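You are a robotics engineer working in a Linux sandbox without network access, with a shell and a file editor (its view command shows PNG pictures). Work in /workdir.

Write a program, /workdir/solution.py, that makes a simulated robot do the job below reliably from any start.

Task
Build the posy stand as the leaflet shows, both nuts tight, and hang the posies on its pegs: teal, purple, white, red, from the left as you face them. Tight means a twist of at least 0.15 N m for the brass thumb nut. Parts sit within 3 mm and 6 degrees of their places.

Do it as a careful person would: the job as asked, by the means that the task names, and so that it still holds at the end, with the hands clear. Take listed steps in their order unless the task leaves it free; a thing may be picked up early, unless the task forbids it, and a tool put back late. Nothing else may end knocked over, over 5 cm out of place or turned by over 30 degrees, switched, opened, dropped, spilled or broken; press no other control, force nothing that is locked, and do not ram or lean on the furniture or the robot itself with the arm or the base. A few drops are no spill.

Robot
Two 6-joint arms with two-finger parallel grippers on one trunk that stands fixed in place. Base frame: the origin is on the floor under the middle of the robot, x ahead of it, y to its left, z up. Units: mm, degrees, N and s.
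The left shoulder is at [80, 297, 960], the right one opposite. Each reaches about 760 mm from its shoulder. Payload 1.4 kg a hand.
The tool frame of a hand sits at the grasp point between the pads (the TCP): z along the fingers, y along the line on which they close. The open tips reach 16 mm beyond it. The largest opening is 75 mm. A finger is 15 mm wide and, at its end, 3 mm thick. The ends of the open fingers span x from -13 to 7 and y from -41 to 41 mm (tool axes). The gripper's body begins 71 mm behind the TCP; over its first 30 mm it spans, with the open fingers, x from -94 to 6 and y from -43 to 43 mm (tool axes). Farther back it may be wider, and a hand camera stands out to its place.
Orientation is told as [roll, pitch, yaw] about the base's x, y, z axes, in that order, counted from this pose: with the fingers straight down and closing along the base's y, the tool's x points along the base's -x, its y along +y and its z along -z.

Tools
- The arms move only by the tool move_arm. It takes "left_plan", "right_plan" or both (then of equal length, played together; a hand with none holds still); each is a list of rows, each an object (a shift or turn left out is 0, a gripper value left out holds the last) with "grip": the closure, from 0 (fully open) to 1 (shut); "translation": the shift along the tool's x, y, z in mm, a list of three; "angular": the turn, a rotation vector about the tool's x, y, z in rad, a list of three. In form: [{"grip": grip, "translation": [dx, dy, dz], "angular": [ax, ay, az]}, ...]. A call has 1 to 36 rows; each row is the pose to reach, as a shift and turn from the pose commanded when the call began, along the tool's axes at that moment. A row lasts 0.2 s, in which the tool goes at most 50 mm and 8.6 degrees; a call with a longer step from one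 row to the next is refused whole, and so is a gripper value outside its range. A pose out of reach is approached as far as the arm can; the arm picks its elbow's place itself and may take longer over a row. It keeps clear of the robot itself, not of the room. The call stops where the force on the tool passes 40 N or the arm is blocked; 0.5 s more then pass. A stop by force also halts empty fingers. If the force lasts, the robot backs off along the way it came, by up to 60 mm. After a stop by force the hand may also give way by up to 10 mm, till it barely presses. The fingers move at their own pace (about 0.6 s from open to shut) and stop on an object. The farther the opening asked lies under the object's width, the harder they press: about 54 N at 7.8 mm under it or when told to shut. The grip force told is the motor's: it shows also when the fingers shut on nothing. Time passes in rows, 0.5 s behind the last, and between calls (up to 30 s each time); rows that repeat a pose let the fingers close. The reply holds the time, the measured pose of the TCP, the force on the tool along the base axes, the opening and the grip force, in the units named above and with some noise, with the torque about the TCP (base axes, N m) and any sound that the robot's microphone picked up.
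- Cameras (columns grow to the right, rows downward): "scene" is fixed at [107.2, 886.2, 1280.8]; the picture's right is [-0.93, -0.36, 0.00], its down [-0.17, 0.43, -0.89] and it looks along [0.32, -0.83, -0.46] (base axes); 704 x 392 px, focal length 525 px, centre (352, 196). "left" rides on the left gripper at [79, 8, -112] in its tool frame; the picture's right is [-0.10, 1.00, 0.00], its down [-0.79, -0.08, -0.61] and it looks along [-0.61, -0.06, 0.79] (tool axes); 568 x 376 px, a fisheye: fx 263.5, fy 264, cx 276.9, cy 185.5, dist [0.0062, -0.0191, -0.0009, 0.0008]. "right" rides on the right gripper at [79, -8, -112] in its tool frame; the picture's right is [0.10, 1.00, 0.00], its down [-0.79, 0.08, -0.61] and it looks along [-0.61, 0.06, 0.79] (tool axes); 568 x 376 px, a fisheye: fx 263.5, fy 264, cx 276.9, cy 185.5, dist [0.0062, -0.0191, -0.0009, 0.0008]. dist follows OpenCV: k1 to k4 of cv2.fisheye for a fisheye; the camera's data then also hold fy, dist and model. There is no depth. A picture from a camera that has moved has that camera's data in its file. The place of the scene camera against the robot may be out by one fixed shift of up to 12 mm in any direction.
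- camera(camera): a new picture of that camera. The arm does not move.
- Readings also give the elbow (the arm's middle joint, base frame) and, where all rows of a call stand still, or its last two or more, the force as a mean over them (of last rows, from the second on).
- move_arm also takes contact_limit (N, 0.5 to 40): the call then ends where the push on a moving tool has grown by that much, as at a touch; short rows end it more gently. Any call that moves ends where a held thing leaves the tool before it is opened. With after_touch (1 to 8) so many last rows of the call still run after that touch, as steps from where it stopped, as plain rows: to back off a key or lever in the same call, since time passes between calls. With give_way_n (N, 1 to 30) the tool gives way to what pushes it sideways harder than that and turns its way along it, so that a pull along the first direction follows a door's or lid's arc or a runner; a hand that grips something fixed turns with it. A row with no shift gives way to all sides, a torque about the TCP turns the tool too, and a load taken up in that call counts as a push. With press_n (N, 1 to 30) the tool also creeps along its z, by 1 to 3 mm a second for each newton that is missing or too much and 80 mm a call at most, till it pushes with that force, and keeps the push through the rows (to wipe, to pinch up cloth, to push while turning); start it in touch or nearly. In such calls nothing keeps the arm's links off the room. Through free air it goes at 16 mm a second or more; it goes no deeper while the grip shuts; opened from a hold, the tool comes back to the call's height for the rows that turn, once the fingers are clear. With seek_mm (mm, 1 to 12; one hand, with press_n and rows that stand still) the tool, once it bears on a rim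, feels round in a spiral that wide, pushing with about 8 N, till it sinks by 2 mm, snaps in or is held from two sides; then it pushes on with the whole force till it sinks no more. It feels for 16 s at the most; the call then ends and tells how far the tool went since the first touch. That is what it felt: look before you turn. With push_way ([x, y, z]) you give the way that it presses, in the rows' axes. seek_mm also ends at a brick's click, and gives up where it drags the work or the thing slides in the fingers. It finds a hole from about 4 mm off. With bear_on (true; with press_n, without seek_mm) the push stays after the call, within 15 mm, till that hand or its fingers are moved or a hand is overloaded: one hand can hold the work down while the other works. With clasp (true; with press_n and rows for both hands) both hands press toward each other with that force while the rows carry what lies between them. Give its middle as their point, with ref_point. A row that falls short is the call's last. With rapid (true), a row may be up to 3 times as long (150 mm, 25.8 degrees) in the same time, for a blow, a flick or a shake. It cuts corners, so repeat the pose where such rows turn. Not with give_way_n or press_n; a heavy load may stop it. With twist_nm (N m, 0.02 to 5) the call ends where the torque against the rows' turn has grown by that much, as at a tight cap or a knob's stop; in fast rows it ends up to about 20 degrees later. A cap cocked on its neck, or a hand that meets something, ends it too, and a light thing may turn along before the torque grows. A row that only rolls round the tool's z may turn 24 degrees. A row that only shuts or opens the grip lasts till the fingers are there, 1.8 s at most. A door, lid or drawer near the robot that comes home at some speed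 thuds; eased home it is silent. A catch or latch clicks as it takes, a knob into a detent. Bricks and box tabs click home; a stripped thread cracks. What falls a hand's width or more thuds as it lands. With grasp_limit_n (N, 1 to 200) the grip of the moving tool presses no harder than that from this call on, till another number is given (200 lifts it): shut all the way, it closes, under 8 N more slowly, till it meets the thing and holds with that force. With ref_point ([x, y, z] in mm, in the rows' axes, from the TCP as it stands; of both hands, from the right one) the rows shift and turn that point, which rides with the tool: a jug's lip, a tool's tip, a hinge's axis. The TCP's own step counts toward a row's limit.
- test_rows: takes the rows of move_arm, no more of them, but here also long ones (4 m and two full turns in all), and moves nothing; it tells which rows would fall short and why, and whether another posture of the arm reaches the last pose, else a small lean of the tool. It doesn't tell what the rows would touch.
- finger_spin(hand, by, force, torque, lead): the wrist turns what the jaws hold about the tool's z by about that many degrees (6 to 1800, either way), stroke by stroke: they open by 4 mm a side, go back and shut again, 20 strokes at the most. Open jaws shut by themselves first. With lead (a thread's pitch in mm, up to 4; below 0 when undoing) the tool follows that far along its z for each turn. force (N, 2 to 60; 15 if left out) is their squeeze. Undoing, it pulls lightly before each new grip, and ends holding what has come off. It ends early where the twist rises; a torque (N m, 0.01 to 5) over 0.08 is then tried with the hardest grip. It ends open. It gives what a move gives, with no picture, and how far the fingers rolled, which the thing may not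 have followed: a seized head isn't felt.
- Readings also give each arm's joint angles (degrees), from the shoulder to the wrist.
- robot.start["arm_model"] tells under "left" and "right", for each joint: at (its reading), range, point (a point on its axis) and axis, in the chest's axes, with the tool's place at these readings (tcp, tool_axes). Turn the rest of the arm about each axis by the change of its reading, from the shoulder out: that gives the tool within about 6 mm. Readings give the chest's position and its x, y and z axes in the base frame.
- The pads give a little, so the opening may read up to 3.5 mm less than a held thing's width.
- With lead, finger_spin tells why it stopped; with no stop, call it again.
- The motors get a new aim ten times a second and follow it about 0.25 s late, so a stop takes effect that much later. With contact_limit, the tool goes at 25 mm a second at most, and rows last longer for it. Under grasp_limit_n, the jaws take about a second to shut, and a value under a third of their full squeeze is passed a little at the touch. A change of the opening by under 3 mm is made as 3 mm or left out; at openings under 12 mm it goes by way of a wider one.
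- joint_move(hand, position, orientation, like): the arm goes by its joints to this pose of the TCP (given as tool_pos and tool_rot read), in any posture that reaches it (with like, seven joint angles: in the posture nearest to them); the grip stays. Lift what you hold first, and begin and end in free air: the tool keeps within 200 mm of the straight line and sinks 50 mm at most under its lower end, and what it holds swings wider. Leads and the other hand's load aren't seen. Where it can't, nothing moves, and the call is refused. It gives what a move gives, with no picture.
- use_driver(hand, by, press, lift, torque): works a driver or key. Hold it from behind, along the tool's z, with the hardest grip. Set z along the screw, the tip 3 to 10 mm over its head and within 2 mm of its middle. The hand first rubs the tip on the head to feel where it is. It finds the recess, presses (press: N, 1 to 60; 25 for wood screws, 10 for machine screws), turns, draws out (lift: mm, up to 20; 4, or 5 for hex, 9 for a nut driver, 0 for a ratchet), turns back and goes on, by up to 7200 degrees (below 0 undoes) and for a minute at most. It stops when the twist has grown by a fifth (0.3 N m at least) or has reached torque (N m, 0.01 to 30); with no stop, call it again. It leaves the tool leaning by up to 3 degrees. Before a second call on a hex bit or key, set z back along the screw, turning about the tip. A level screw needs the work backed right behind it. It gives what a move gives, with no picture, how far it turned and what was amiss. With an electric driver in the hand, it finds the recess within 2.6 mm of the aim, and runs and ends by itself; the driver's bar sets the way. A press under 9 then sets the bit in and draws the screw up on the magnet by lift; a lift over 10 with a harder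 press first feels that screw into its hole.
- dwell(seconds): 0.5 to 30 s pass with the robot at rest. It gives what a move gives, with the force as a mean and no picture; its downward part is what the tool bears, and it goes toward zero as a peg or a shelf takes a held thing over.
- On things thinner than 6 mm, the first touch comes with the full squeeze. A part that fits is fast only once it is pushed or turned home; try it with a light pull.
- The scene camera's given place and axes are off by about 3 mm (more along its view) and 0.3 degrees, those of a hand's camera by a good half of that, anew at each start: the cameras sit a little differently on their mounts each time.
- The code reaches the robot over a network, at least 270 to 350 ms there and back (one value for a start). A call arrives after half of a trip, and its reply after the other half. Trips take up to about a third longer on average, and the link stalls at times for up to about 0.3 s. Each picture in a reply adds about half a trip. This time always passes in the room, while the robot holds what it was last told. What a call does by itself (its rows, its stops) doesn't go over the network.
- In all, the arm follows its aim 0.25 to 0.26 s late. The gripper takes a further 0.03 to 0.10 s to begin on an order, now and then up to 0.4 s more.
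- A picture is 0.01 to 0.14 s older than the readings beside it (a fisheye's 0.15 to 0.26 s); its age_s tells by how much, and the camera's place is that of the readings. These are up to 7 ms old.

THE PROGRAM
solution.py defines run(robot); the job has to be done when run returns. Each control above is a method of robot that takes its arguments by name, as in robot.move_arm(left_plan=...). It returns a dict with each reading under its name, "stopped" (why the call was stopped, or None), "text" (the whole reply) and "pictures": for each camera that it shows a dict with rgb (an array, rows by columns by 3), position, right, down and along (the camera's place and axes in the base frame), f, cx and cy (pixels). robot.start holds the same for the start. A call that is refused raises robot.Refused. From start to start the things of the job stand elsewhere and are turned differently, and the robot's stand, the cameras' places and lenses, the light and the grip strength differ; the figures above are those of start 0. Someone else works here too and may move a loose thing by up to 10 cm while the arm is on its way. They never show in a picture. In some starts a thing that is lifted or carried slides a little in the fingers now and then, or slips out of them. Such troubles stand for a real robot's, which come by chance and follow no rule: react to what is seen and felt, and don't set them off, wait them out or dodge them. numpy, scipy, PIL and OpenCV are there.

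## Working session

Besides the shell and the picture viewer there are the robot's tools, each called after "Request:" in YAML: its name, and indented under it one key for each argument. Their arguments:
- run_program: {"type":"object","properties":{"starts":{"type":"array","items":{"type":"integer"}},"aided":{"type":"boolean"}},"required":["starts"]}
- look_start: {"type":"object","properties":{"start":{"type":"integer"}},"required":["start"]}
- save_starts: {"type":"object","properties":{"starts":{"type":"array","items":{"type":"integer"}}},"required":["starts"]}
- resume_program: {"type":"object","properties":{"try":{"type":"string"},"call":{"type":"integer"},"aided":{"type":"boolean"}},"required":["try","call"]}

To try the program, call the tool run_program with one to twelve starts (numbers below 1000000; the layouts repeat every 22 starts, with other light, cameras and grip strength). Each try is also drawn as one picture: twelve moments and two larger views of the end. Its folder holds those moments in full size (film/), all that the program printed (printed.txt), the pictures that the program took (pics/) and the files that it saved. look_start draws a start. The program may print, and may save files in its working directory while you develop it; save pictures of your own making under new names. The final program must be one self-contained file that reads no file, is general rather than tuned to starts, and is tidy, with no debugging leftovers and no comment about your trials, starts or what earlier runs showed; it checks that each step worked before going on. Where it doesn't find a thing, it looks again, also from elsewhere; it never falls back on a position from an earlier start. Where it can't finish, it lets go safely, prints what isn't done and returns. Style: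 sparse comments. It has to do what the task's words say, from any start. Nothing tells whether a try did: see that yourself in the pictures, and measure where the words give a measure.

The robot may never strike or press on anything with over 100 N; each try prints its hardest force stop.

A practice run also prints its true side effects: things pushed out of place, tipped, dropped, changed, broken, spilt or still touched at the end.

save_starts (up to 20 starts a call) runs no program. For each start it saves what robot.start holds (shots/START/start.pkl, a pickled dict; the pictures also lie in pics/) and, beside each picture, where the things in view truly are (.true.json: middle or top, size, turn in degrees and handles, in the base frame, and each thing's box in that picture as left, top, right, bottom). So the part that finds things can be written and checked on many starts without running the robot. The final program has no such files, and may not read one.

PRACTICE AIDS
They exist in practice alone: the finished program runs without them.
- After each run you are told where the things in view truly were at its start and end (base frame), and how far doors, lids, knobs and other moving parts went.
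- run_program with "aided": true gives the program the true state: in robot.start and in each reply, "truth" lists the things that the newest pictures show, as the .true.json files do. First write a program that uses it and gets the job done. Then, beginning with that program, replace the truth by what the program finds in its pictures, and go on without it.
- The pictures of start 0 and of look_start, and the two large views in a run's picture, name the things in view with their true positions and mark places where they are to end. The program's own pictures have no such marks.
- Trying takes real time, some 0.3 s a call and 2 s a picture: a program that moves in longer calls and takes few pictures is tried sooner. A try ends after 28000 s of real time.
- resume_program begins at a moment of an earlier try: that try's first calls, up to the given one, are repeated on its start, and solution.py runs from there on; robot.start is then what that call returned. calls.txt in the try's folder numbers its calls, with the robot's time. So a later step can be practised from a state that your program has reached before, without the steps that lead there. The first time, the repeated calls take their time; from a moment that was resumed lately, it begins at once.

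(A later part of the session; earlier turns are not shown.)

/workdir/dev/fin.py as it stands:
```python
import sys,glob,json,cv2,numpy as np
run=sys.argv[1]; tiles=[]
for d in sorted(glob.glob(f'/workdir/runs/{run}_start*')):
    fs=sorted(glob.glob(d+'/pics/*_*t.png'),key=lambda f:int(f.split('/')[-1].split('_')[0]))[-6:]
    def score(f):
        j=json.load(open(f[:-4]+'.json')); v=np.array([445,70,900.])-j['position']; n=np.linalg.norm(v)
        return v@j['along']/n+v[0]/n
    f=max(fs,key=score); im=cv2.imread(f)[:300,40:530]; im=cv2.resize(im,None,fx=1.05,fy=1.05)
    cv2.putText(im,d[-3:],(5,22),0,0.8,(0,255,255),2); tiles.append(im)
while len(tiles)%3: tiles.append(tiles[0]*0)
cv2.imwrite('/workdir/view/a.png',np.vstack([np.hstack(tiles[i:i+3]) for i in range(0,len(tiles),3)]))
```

View /workdir/view/a.png

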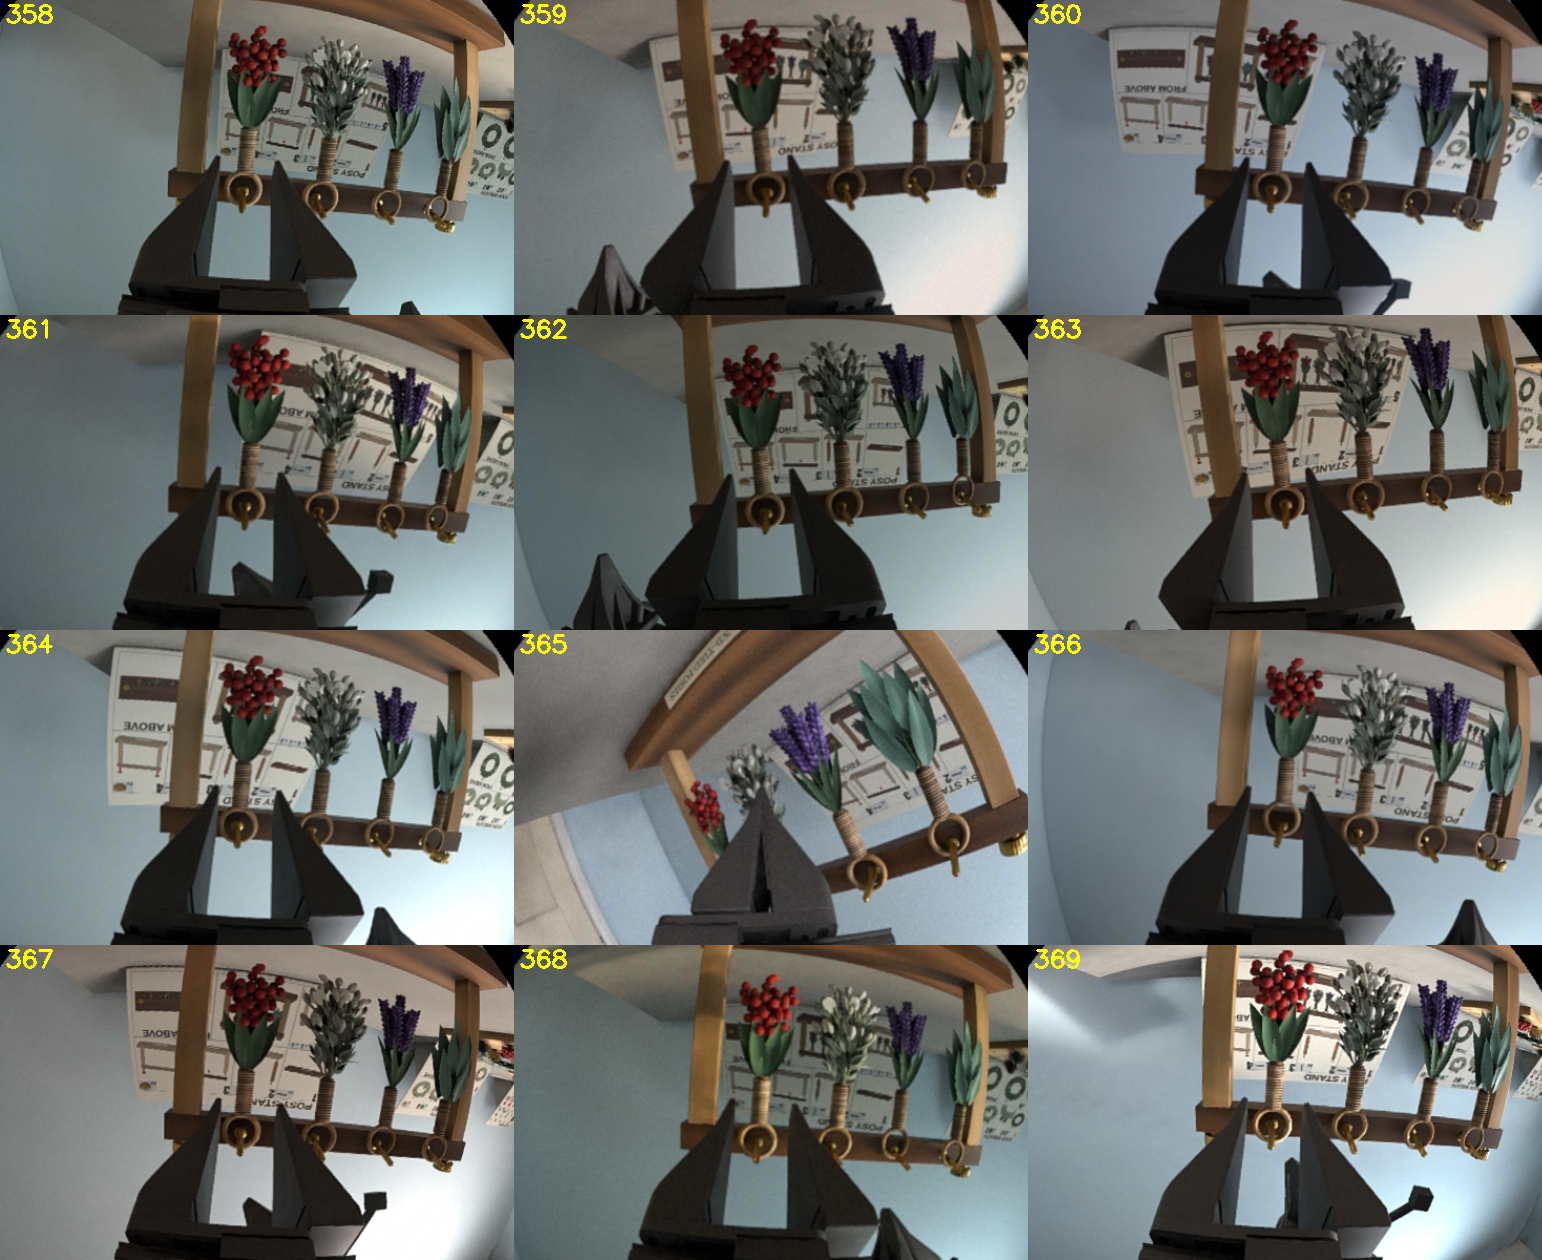

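Request:
run_program:
  starts: [370,371,372,373,374,375,376,377,378,379]

```text
start 370: the program ran to its end; ended at 2244 s after 726 calls; force stops 0; side effects: none; picture: runs/072_start370/film.png
truly, at the start (base frame, mm): stand base middle [579.0, 115.0, 753.0], turned -111.0 degrees; square post middle [581.0, 317.0, 751.0], turned -90.0 degrees; square post middle [526.0, 370.0, 751.0], turned -94.0 degrees; peg rail middle [398.0, 78.0, 751.0], turned -100.0 degrees; teal posy middle [562.0, -209.0, 751.0], turned -73.0 degrees; purple posy middle [325.0, -199.0, 751.0], turned -104.0 degrees; white posy middle [334.0, -120.0, 751.0], turned -90.0 degrees; red posy middle [538.0, -107.0, 751.0], turned -81.0 degrees; brass thumb nut middle [257.0, 176.0, 747.0], turned -73.0 degrees; brass thumb nut middle [258.0, -19.0, 747.0], turned 124.0 degrees
truly, at the end (base frame, mm): stand base middle [477.0, 86.0, 753.0], turned -88.0 degrees; square post middle [473.0, 220.0, 861.0], turned -91.0 degrees; square post middle [482.0, -49.0, 860.0], turned -90.0 degrees; peg rail middle [460.0, 86.0, 952.0], turned -88.0 degrees; teal posy middle [448.0, 175.0, 893.0], turned -89.0 degrees; purple posy middle [453.0, 115.0, 893.0], turned -89.0 degrees; white posy middle [451.0, 55.0, 894.0], turned -90.0 degrees; red posy middle [453.0, -5.0, 894.0], turned -89.0 degrees; brass thumb nut middle [473.0, 220.0, 970.0], turned -11.0 degrees; brass thumb nut middle [482.0, -49.0, 970.0], turned 34.0 degrees; red berry cluster middle [522.0, 567.0, 766.0], turned 169.0 degrees; teal succulent middle [600.0, 567.0, 765.0], turned -117.0 degrees
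Setback: the post slipped out
The stand is built and the posies hang on it.

start 371: the program ran to its end; ended at 2417 s after 786 calls; force stops 0; side effects: none; picture: runs/072_start371/film.png
truly, at the start (base frame, mm): stand base middle [584.0, 104.0, 753.0], turned -68.0 degrees; square post middle [559.0, 309.0, 751.0], turned -88.0 degrees; square post middle [532.0, 407.0, 751.0], turned -70.0 degrees; peg rail middle [390.0, 84.0, 751.0], turned -97.0 degrees; teal posy middle [617.0, -196.0, 751.0], turned -97.0 degrees; purple posy middle [383.0, -218.0, 751.0], turned -73.0 degrees; white posy middle [315.0, -125.0, 751.0], turned -95.0 degrees; red posy middle [569.0, -116.0, 751.0], turned -91.0 degrees; brass thumb nut middle [280.0, 180.0, 747.0], turned 57.0 degrees; brass thumb nut middle [239.0, -44.0, 747.0], turned 54.0 degrees
truly, at the end (base frame, mm): stand base middle [472.0, 83.0, 753.0], turned -93.0 degrees; square post middle [479.0, 218.0, 861.0], turned 175.0 degrees; square post middle [466.0, -51.0, 861.0], turned 175.0 degrees; peg rail middle [456.0, 84.0, 952.0], turned -92.0 degrees; teal posy middle [456.0, 174.0, 892.0], turned -97.0 degrees; purple posy middle [453.0, 114.0, 892.0], turned -91.0 degrees; white posy middle [444.0, 54.0, 894.0], turned -94.0 degrees; red posy middle [442.0, -6.0, 894.0], turned -93.0 degrees; brass thumb nut middle [479.0, 218.0, 970.0], turned 133.0 degrees; brass thumb nut middle [466.0, -51.0, 970.0], turned -28.0 degrees; red berry cluster middle [522.0, 567.0, 766.0], turned 169.0 degrees; cream rose middle [522.0, 643.0, 766.0], turned 132.0 degrees; teal succulent middle [600.0, 567.0, 765.0], turned -117.0 degrees
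Setback: the red isn't where it was
The stand is built and the posies hang on it.

start 372: the program ran to its end; ended at 2463 s after 796 calls; force stops 0; side effects: none; picture: runs/072_start372/film.png
truly, at the start (base frame, mm): stand base middle [558.0, 1.0, 753.0], turned -94.0 degrees; square post middle [536.0, 207.0, 751.0], turned -83.0 degrees; square post middle [441.0, 315.0, 751.0], turned -116.0 degrees; peg rail middle [385.0, -1.0, 751.0], turned -79.0 degrees; teal posy middle [449.0, -300.0, 751.0], turned -81.0 degrees; purple posy middle [238.0, -306.0, 751.0], turned -102.0 degrees; white posy middle [280.0, -215.0, 751.0], turned -86.0 degrees; red posy middle [464.0, -212.0, 751.0], turned -92.0 degrees; brass thumb nut middle [285.0, -20.0, 747.0], turned 148.0 degrees; brass thumb nut middle [246.0, -117.0, 747.0], turned 9.0 degrees; red berry cluster middle [472.0, 467.0, 766.0], turned 169.0 degrees
truly, at the end (base frame, mm): stand base middle [449.0, 54.0, 753.0], turned -91.0 degrees; square post middle [452.0, 189.0, 861.0], turned -93.0 degrees; square post middle [447.0, -80.0, 861.0], turned -93.0 degrees; peg rail middle [432.0, 55.0, 952.0], turned -91.0 degrees; teal posy middle [428.0, 145.0, 893.0], turned -90.0 degrees; purple posy middle [424.0, 85.0, 893.0], turned -92.0 degrees; white posy middle [425.0, 25.0, 893.0], turned -89.0 degrees; red posy middle [421.0, -35.0, 894.0], turned -92.0 degrees; brass thumb nut middle [452.0, 188.0, 970.0], turned 103.0 degrees; brass thumb nut middle [447.0, -80.0, 970.0], turned -88.0 degrees; red berry cluster middle [472.0, 467.0, 766.0], turned 169.0 degrees; cream rose middle [472.0, 543.0, 766.0], turned 132.0 degrees; cream rose middle [550.0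, 543.0, 766.0], turned -154.0 degrees; drilled board middle [550.0, 505.0, 749.0], turned -90.0 degrees
Setback: the post slipped out
Setback: the post isn't where it was
Setback: the nut isn't where it was
Setback: the white slipped out
The stand is built and the posies hang on it.

start 373: the program ran to its end; ended at 2606 s after 848 calls; force stops 0; side effects: none; picture: runs/072_start373/film.png
truly, at the start (base frame, mm): stand base middle [591.0, 84.0, 753.0], turned -55.0 degrees; square post middle [588.0, 310.0, 751.0], turned -92.0 degrees; square post middle [460.0, 379.0, 751.0], turned -104.0 degrees; peg rail middle [387.0, 172.0, 751.0], turned -94.0 degrees; teal posy middle [573.0, -204.0, 751.0], turned -101.0 degrees; purple posy middle [369.0, -205.0, 751.0], turned -73.0 degrees; white posy middle [309.0, -53.0, 751.0], turned -71.0 degrees; red posy middle [504.0, -120.0, 751.0], turned -90.0 degrees; brass thumb nut middle [241.0, 195.0, 747.0], turned 68.0 degrees; brass thumb nut middle [277.0, 77.0, 747.0], turned -71.0 degrees; red berry cluster middle [522.0, 567.0, 766.0], turned 169.0 degrees
truly, at the end (base frame, mm): stand base middle [467.0, 68.0, 753.0], turned -91.0 degrees; square post middle [469.0, 203.0, 860.0], turned 177.0 degrees; square post middle [466.0, -67.0, 860.0], turned 177.0 degrees; peg rail middle [450.0, 69.0, 952.0], turned -91.0 degrees; teal posy middle [443.0, 159.0, 893.0], turned -92.0 degrees; purple posy middle [443.0, 99.0, 893.0], turned -88.0 degrees; white posy middle [441.0, 39.0, 894.0], turned -89.0 degrees; red posy middle [439.0, -21.0, 894.0], turned -93.0 degrees; brass thumb nut middle [469.0, 203.0, 970.0], turned 116.0 degrees; brass thumb nut middle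 [466.0, -67.0, 970.0], turned -174.0 degrees; red berry cluster middle [522.0, 567.0, 766.0], turned 169.0 degrees; cream rose middle [522.0, 643.0, 766.0], turned 132.0 degrees; teal succulent middle [600.0, 567.0, 765.0], turned -117.0 degrees
Setback: the red isn't where it was
Setback: the teal isn't where it was
The stand is built and the posies hang on it.

start 374: the program ran to its end; ended at 2175 s after 708 calls; force stops 0; side effects: none; picture: runs/072_start374/film.png
truly, at the start (base frame, mm): stand base middle [591.0, 94.0, 753.0], turned -112.0 degrees; square post middle [564.0, 312.0, 751.0], turned -92.0 degrees; square post middle [567.0, 411.0, 751.0], turned -85.0 degrees; peg rail middle [374.0, 285.0, 751.0], turned 84.0 degrees; teal posy middle [512.0, -221.0, 751.0], turned -103.0 degrees; purple posy middle [355.0, -191.0, 751.0], turned -90.0 degrees; white posy middle [301.0, -83.0, 751.0], turned -87.0 degrees; red posy middle [593.0, -115.0, 751.0], turned -93.0 degrees; brass thumb nut middle [248.0, 217.0, 747.0], turned 11.0 degrees; brass thumb nut middle [333.0, 9.0, 747.0], turned -55.0 degrees; red berry cluster middle [522.0, 567.0, 766.0], turned 169.0 degrees
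truly, at the end (base frame, mm): stand base middle [470.0, 91.0, 753.0], turned -88.0 degrees; square post middle [475.0, -43.0, 860.0], turned -91.0 degrees; square post middle [465.0, 226.0, 861.0], turned -91.0 degrees; peg rail middle [452.0, 91.0, 952.0], turned -88.0 degrees; teal posy middle [438.0, 181.0, 894.0], turned -89.0 degrees; purple posy middle [443.0, 121.0, 893.0], turned -89.0 degrees; white posy middle [447.0, 61.0, 893.0], turned -89.0 degrees; red posy middle [444.0, 1.0, 894.0], turned -89.0 degrees; brass thumb nut middle [465.0, 226.0, 970.0], turned 69.0 degrees; brass thumb nut middle [475.0, -43.0, 970.0], turned -150.0 degrees; red berry cluster middle [522.0, 567.0, 766.0], turned 169.0 degrees; teal succulent middle [600.0, 567.0, 765.0], turned -117.0 degrees
The stand is built and the posies hang on it.

start 375: the program ran to its end; ended at 2169 s after 705 calls; force stops 0; side effects: none; picture: runs/072_start375/film.png
truly, at the start (base frame, mm): stand base middle [490.0, -48.0, 753.0], turned -78.0 degrees; square post middle [444.0, 153.0, 751.0], turned -86.0 degrees; square post middle [541.0, 263.0, 751.0], turned -70.0 degrees; peg rail middle [315.0, -35.0, 751.0], turned -88.0 degrees; teal posy middle [469.0, -340.0, 751.0], turned -86.0 degrees; purple posy middle [292.0, -374.0, 751.0], turned -100.0 degrees; white posy middle [288.0, -268.0, 751.0], turned -86.0 degrees; red posy middle [508.0, -263.0, 751.0], turned -83.0 degrees; brass thumb nut middle [252.0, -126.0, 747.0], turned -176.0 degrees; brass thumb nut middle [184.0, -80.0, 747.0], turned -174.0 degrees
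truly, at the end (base frame, mm): stand base middle [450.0, 38.0, 753.0], turned -89.0 degrees; square post middle [452.0, -96.0, 860.0], turned 179.0 degrees; square post middle [447.0, 173.0, 860.0], turned 179.0 degrees; peg rail middle [432.0, 39.0, 952.0], turned -89.0 degrees; teal posy middle [422.0, 129.0, 893.0], turned -90.0 degrees; purple posy middle [421.0, 69.0, 894.0], turned -89.0 degrees; white posy middle [422.0, 9.0, 894.0], turned -90.0 degrees; red posy middle [427.0, -51.0, 893.0], turned -90.0 degrees; brass thumb nut middle [452.0, -96.0, 970.0], turned 105.0 degrees; brass thumb nut middle [447.0, 173.0, 970.0], turned 38.0 degrees; red berry cluster middle [472.0, 417.0, 766.0], turned 169.0 degrees; cream rose middle [472.0, 493.0, 766.0], turned 132.0 degrees; teal succulent middle [550.0, 417.0, 765.0], turned -117.0 degrees; cream rose middle [550.0, 493.0, 766.0], turned -154.0 degrees; drilled board middle [550.0, 455.0, 749.0], turned -90.0 degrees; pine cone middle [628.0, 493.0, 770.0], turned -80.0 degrees
Setback: the post isn't where it was
The stand is built and the posies hang on it.

start 376: the program ran to its end; ended at 2306 s after 748 calls; force stops 0; side effects: none; picture: runs/072_start376/film.png
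truly, at the start (base frame, mm): stand base middle [617.0, -41.0, 753.0], turned 89.0 degrees; square post middle [566.0, 149.0, 751.0], turned -91.0 degrees; square post middle [620.0, 217.0, 751.0], turned -96.0 degrees; peg rail middle [367.0, -12.0, 751.0], turned -97.0 degrees; teal posy middle [538.0, -347.0, 751.0], turned -93.0 degrees; purple posy middle [302.0, -350.0, 751.0], turned -94.0 degrees; white posy middle [301.0, -245.0, 751.0], turned -111.0 degrees; red posy middle [478.0, -249.0, 751.0], turned -99.0 degrees; brass thumb nut middle [262.0, 7.0, 747.0], turned 135.0 degrees; brass thumb nut middle [284.0, -86.0, 747.0], turned 88.0 degrees
truly, at the end (base frame, mm): stand base middle [473.0, 55.0, 753.0], turned -84.0 degrees; square post middle [458.0, 189.0, 861.0], turned 94.0 degrees; square post middle [488.0, -79.0, 860.0], turned 94.0 degrees; peg rail middle [456.0, 53.0, 952.0], turned -83.0 degrees; teal posy middle [437.0, 142.0, 893.0], turned -84.0 degrees; purple posy middle [443.0, 82.0, 894.0], turned -84.0 degrees; white posy middle [452.0, 23.0, 893.0], turned -82.0 degrees; red posy middle [456.0, -37.0, 894.0], turned -84.0 degrees; brass thumb nut middle [458.0, 189.0, 970.0], turned -167.0 degrees; brass thumb nut middle [488.0, -78.0, 970.0], turned -45.0 degrees; red berry cluster middle [522.0, 417.0, 766.0], turned 169.0 degrees; cream rose middle [522.0, 493.0, 766.0], turned 132.0 degrees; teal succulent middle [600.0, 417.0, 765.0], turned -117.0 degrees; drilled board middle [600.0, 455.0, 749.0], turned -90.0 degrees
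The stand is built and the posies hang on it.

start 377: the program ran to its end; ended at 2406 s after 743 calls; force stops 0; side effects: none; picture: runs/072_start377/film.png
truly, at the start (base frame, mm): stand base middle [579.0, 31.0, 753.0], turned -91.0 degrees; square post middle [650.0, 271.0, 751.0], turned -91.0 degrees; square post middle [498.0, 315.0, 751.0], turned -91.0 degrees; peg rail middle [477.0, 76.0, 751.0], turned -91.0 degrees; teal posy middle [544.0, -246.0, 751.0], turned -95.0 degrees; purple posy middle [375.0, -269.0, 751.0], turned -95.0 degrees; white posy middle [344.0, -112.0, 751.0], turned -94.0 degrees; red posy middle [554.0, -170.0, 751.0], turned -90.0 degrees; brass thumb nut middle [372.0, -39.0, 747.0], turned -100.0 degrees; brass thumb nut middle [315.0, -22.0, 747.0], turned 75.0 degrees
truly, at the end (base frame, mm): stand base middle [465.0, 70.0, 753.0], turned -90.0 degrees; square post middle [465.0, 204.0, 861.0], turned -92.0 degrees; square post middle [466.0, -65.0, 860.0], turned -92.0 degrees; peg rail middle [448.0, 69.0, 952.0], turned -90.0 degrees; teal posy middle [442.0, 159.0, 893.0], turned -91.0 degrees; purple posy middle [444.0, 99.0, 892.0], turned -91.0 degrees; white posy middle [446.0, 39.0, 892.0], turned -90.0 degrees; red posy middle [440.0, -21.0, 893.0], turned -90.0 degrees; brass thumb nut middle [466.0, -65.0, 970.0], turned -146.0 degrees; brass thumb nut middle [465.0, 204.0, 970.0], turned 71.0 degrees; red berry cluster middle [572.0, 517.0, 766.0], turned 169.0 degrees; cream rose middle [572.0, 593.0, 766.0], turned 132.0 degrees
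Setback: the rail isn't where it was
Setback: the rail slipped out
The stand is built and the posies hang on it.

start 378: the program ran to its end; ended at 2198 s after 727 calls; force stops 0; side effects: none; picture: runs/072_start378/film.png
truly, at the start (base frame, mm): stand base middle [557.0, -4.0, 753.0], turned -80.0 degrees; square post middle [498.0, 206.0, 751.0], turned -94.0 degrees; square post middle [545.0, 306.0, 751.0], turned -97.0 degrees; peg rail middle [407.0, 8.0, 751.0], turned -88.0 degrees; teal posy middle [504.0, -319.0, 751.0], turned -97.0 degrees; purple posy middle [300.0, -302.0, 751.0], turned -90.0 degrees; white posy middle [284.0, -224.0, 751.0], turned -86.0 degrees; red posy middle [559.0, -227.0, 751.0], turned -76.0 degrees; brass thumb nut middle [312.0, -12.0, 747.0], turned -15.0 degrees; brass thumb nut middle [242.0, -68.0, 747.0], turned -104.0 degrees; red berry cluster middle [522.0, 467.0, 766.0], turned 169.0 degrees; cream rose middle [522.0, 543.0, 766.0], turned 132.0 degrees; teal succulent middle [600.0, 467.0, 765.0], turned -117.0 degrees; cream rose middle [600.0, 543.0, 766.0], turned -154.0 degrees; drilled board middle [600.0, 505.0, 749.0], turned -90.0 degrees
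truly, at the end (base frame, mm): stand base middle [449.0, 51.0, 753.0], turned -85.0 degrees; square post middle [461.0, -84.0, 860.0], turned -87.0 degrees; square post middle [438.0, 185.0, 861.0], turned -177.0 degrees; peg rail middle [432.0, 50.0, 952.0], turned -85.0 degrees; teal posy middle [412.0, 138.0, 894.0], turned -85.0 degrees; purple posy middle [420.0, 79.0, 894.0], turned -86.0 degrees; white posy middle [430.0, 19.0, 893.0], turned -85.0 degrees; red posy middle [429.0, -41.0, 894.0], turned -86.0 degrees; brass thumb nut middle [437.0, 185.0, 970.0], turned -26.0 degrees; brass thumb nut middle [461.0, -84.0, 970.0], turned 119.0 degrees; red berry cluster middle [522.0, 467.0, 766.0], turned 169.0 degrees; cream rose middle [522.0, 543.0, 766.0], turned 132.0 degrees; teal succulent middle [600.0, 467.0, 765.0], turned -117.0 degrees; cream rose middle [600.0, 543.0, 766.0], turned -154.0 degrees; drilled board middle [600.0, 505.0, 749.0], turned -90.0 degrees
Setback: the post slipped out
Setback: the post slipped out
The stand is built and the posies hang on it.

start 379: the program ran to its end; ended at 2181 s after 716 calls; force stops 0; side effects: none; picture: runs/072_start379/film.png
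truly, at the start (base frame, mm): stand base middle [463.0, -5.0, 753.0], turned -85.0 degrees; square post middle [546.0, 209.0, 751.0], turned -92.0 degrees; square post middle [412.0, 290.0, 751.0], turned -85.0 degrees; peg rail middle [319.0, 58.0, 751.0], turned -100.0 degrees; teal posy middle [454.0, -310.0, 751.0], turned -102.0 degrees; purple posy middle [235.0, -329.0, 751.0], turned -82.0 degrees; white posy middle [276.0, -236.0, 751.0], turned -75.0 degrees; red posy middle [454.0, -220.0, 751.0], turned -90.0 degrees; brass thumb nut middle [227.0, 91.0, 747.0], turned -163.0 degrees; brass thumb nut middle [301.0, -138.0, 747.0], turned -38.0 degrees; posy stand leaflet middle [658.0, -71.0, 873.0], turned -88.0 degrees
truly, at the end (base frame, mm): stand base middle [462.0, -5.0, 753.0], turned -86.0 degrees; square post middle [452.0, 130.0, 860.0], turned -178.0 degrees; square post middle [472.0, -139.0, 860.0], turned -88.0 degrees; peg rail middle [445.0, -5.0, 952.0], turned -86.0 degrees; teal posy middle [433.0, 84.0, 893.0], turned -88.0 degrees; purple posy middle [432.0, 24.0, 894.0], turned -87.0 degrees; white posy middle [443.0, -35.0, 892.0], turned -85.0 degrees; red posy middle [442.0, -95.0, 894.0], turned -87.0 degrees; brass thumb nut middle [452.0, 130.0, 970.0], turned -115.0 degrees; brass thumb nut middle [472.0, -139.0, 970.0], turned -97.0 degrees; red berry cluster middle [472.0, 467.0, 766.0], turned 169.0 degrees; cream rose middle [472.0, 543.0, 766.0], turned 132.0 degrees; teal succulent middle [550.0, 467.0, 765.0], turned -117.0 degrees; cream rose middle [550.0, 543.0, 766.0], turned -154.0 degrees; drilled board middle [550.0, 505.0, 749.0], turned -90.0 degrees
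The stand is built and the posies hang on it.
```

```bash
cd /workdir/dev; export OMP_NUM_THREADS=1 OPENBLAS_NUM_THREADS=1; python3 fin.py 072; cmp ../solution.py final_071.py && cmp ../solution.py ../runs/072_start379/solution.py && echo same; cd ../runs; grep -h Setback 07[12]_start*/printed.txt | sed 's/the [a-z]* //' | sort | uniq -c; echo tries with slips: $(grep -l slipped 07[12]_start*/printed.txt | wc -l); echo tries with moved: $(grep -l "isn't where" 07[12]_start*/printed.txt | wc -l); python3 - <<'E'
import numpy as np
D={370:[(477,86,-88),[(473,220,-91),(482,-49,-90)],(460,86,-88),[-89,-89,-90,-89]],
371:[(472,83,-93),[(479,218,175),(466,-51,175)],(456,84,-92),[-97,-91,-94,-93]],
372:[(449,54,-91),[(452,189,-93),(447,-80,-93)],(432,55,-91),[-90,-92,-89,-92]],
373:[(467,68,-91),[(469,203,177),(466,-67,177)],(450,69,-91),[-92,-88,-89,-93]],
374:[(470,91,-88),[(475,-43,-91),(465,226,-91)],(452,91,-88),[-89,-89,-89,-89]],
375:[(450,38,-89),[(452,-96,179),(447,173,179)],(432,39,-89),[-90,-89,-90,-90]],
376:[(473,55,-84),[(458,189,94),(488,-79,94)],(456,53,-83),[-84,-84,-82,-84]],
377:[(465,70,-90),[(465,204,-92),(466,-65,-92)],(448,69,-90),[-91,-91,-90,-90]],
378:[(449,51,-85),[(461,-84,-87),(438,185,-177)],(432,50,-85),[-85,-86,-85,-86]],
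379:[(462,-5,-86),[(452,130,-178),(472,-139,-88)],(445,-5,-86),[-88,-87,-85,-87]]}
for k,(b,posts,rail,ps) in D.items():
    a=np.radians(b[2]); R=np.array([[np.cos(a),np.sin(a)],[-np.sin(a),np.cos(a)]]); L=lambda p:R@(np.array(p[:2])-b[:2])
    print(k,'posts',[(round(float(np.hypot(abs(L(p)[0])-135,L(p)[1])),1),(p[2]-b[2]+45)%90-45) for p in posts],'rail',(L(rail)+(0,17.5)).round(1),rail[2]-b[2],'posies',[p-rail[2] for p in ps])
E
```

```text
same
     10 Setback: isn't where it was
     17 Setback: slipped out
      1 Setback: won't go into its place
tries with slips: 10
tries with moved: 8
370 posts [(1.2, -3), (0.3, -2)] rail [-0.6  0.5] 0 posies [-1, -1, -2, -1]
371 posts [(0.2, -2), (1.3, -2)] rail [-0.2  1.5] 1 posies [-5, 1, -2, -1]
372 posts [(0.6, -2), (1.0, -2)] rail [-0.7  0.5] 0 posies [1, -1, 2, -1]
373 posts [(0.4, -2), (1.4, -2)] rail [-0.7  0.5] 0 posies [-1, 3, 2, -2]
374 posts [(1.0, -3), (0.3, -3)] rail [-0.6 -0.5] 0 posies [-1, -1, -1, -1]
375 posts [(1.0, -2), (0.6, -2)] rail [-1.3 -0.5] 0 posies [-1, 0, -1, -1]
376 posts [(0.9, -2), (0.9, -2)] rail [0.2 0.4] 1 posies [-1, -1, 1, -1]
377 posts [(1.0, -2), (1.0, -2)] rail [1.  0.5] 0 posies [-1, -1, 0, 0]
378 posts [(0.6, -2), (0.9, -2)] rail [-0.5  0.5] 0 posies [0, -1, 0, -1]
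379 posts [(0.7, -2), (0.9, -2)] rail [-1.2  0.5] 0 posies [-2, -1, 1, -1]
```

View /workdir/view/a.png

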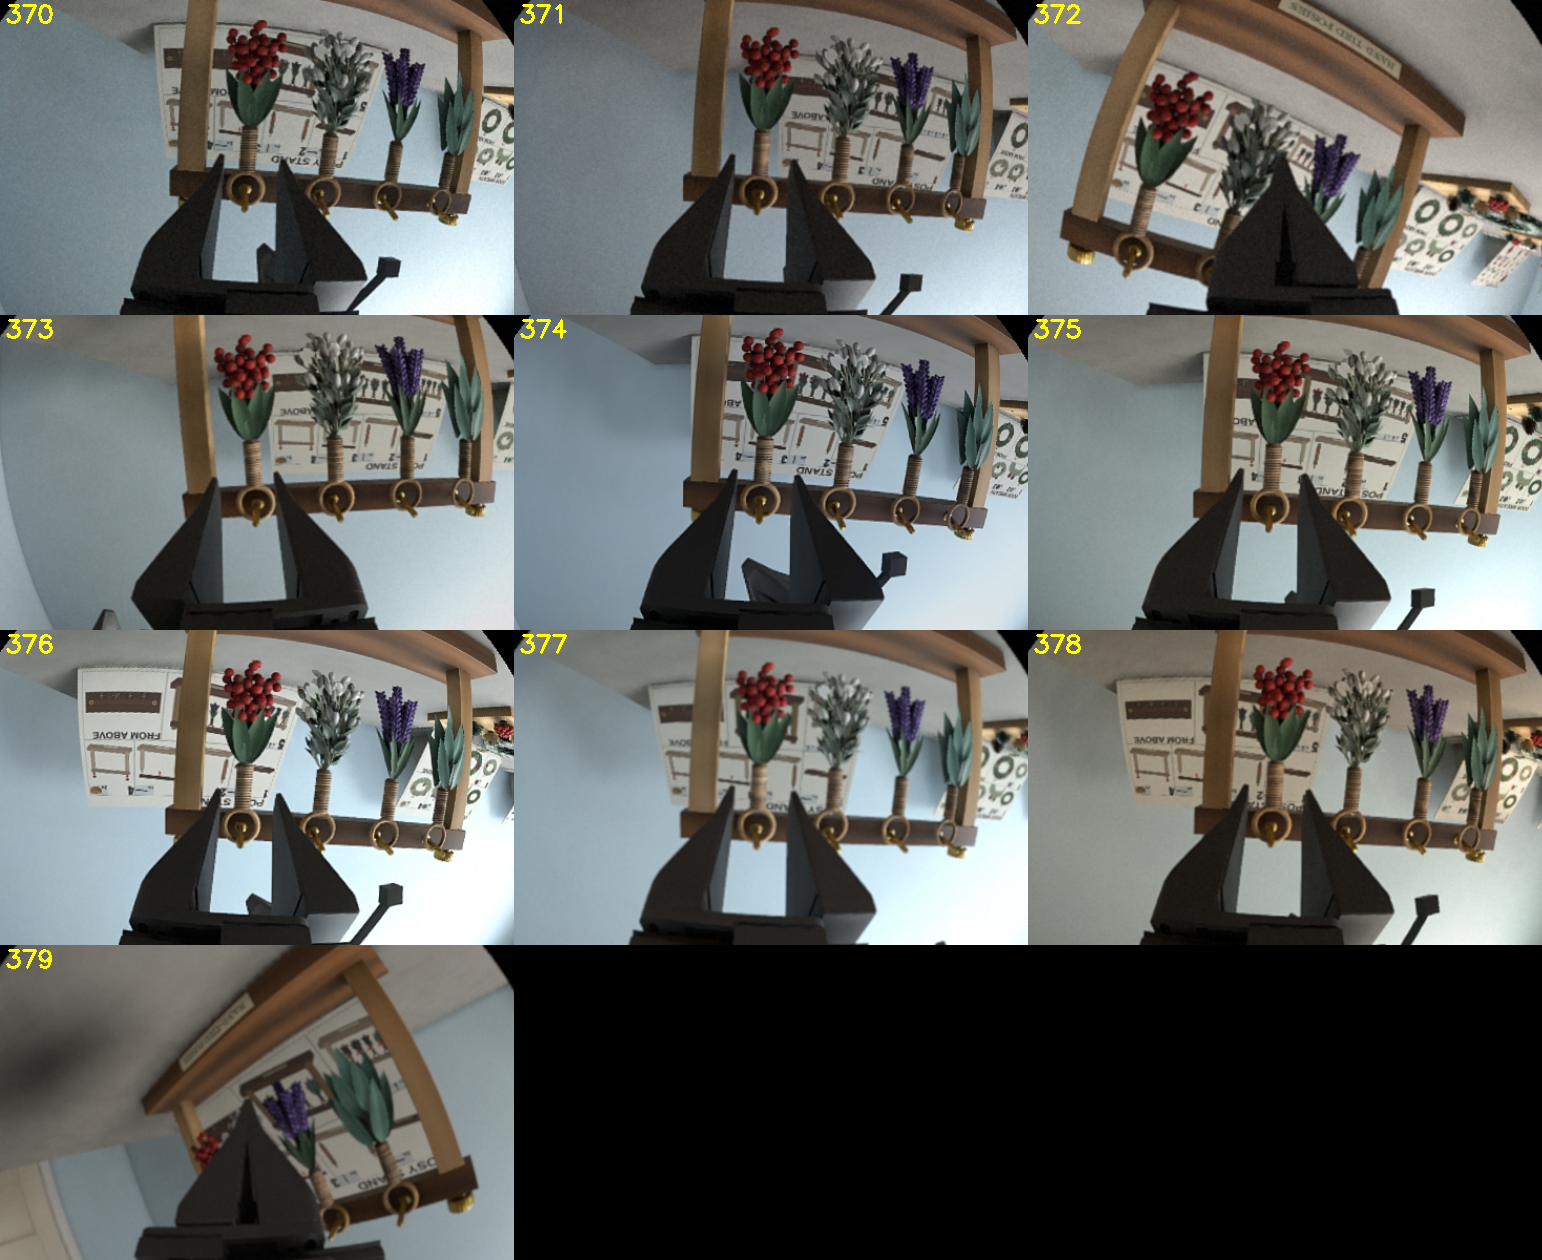

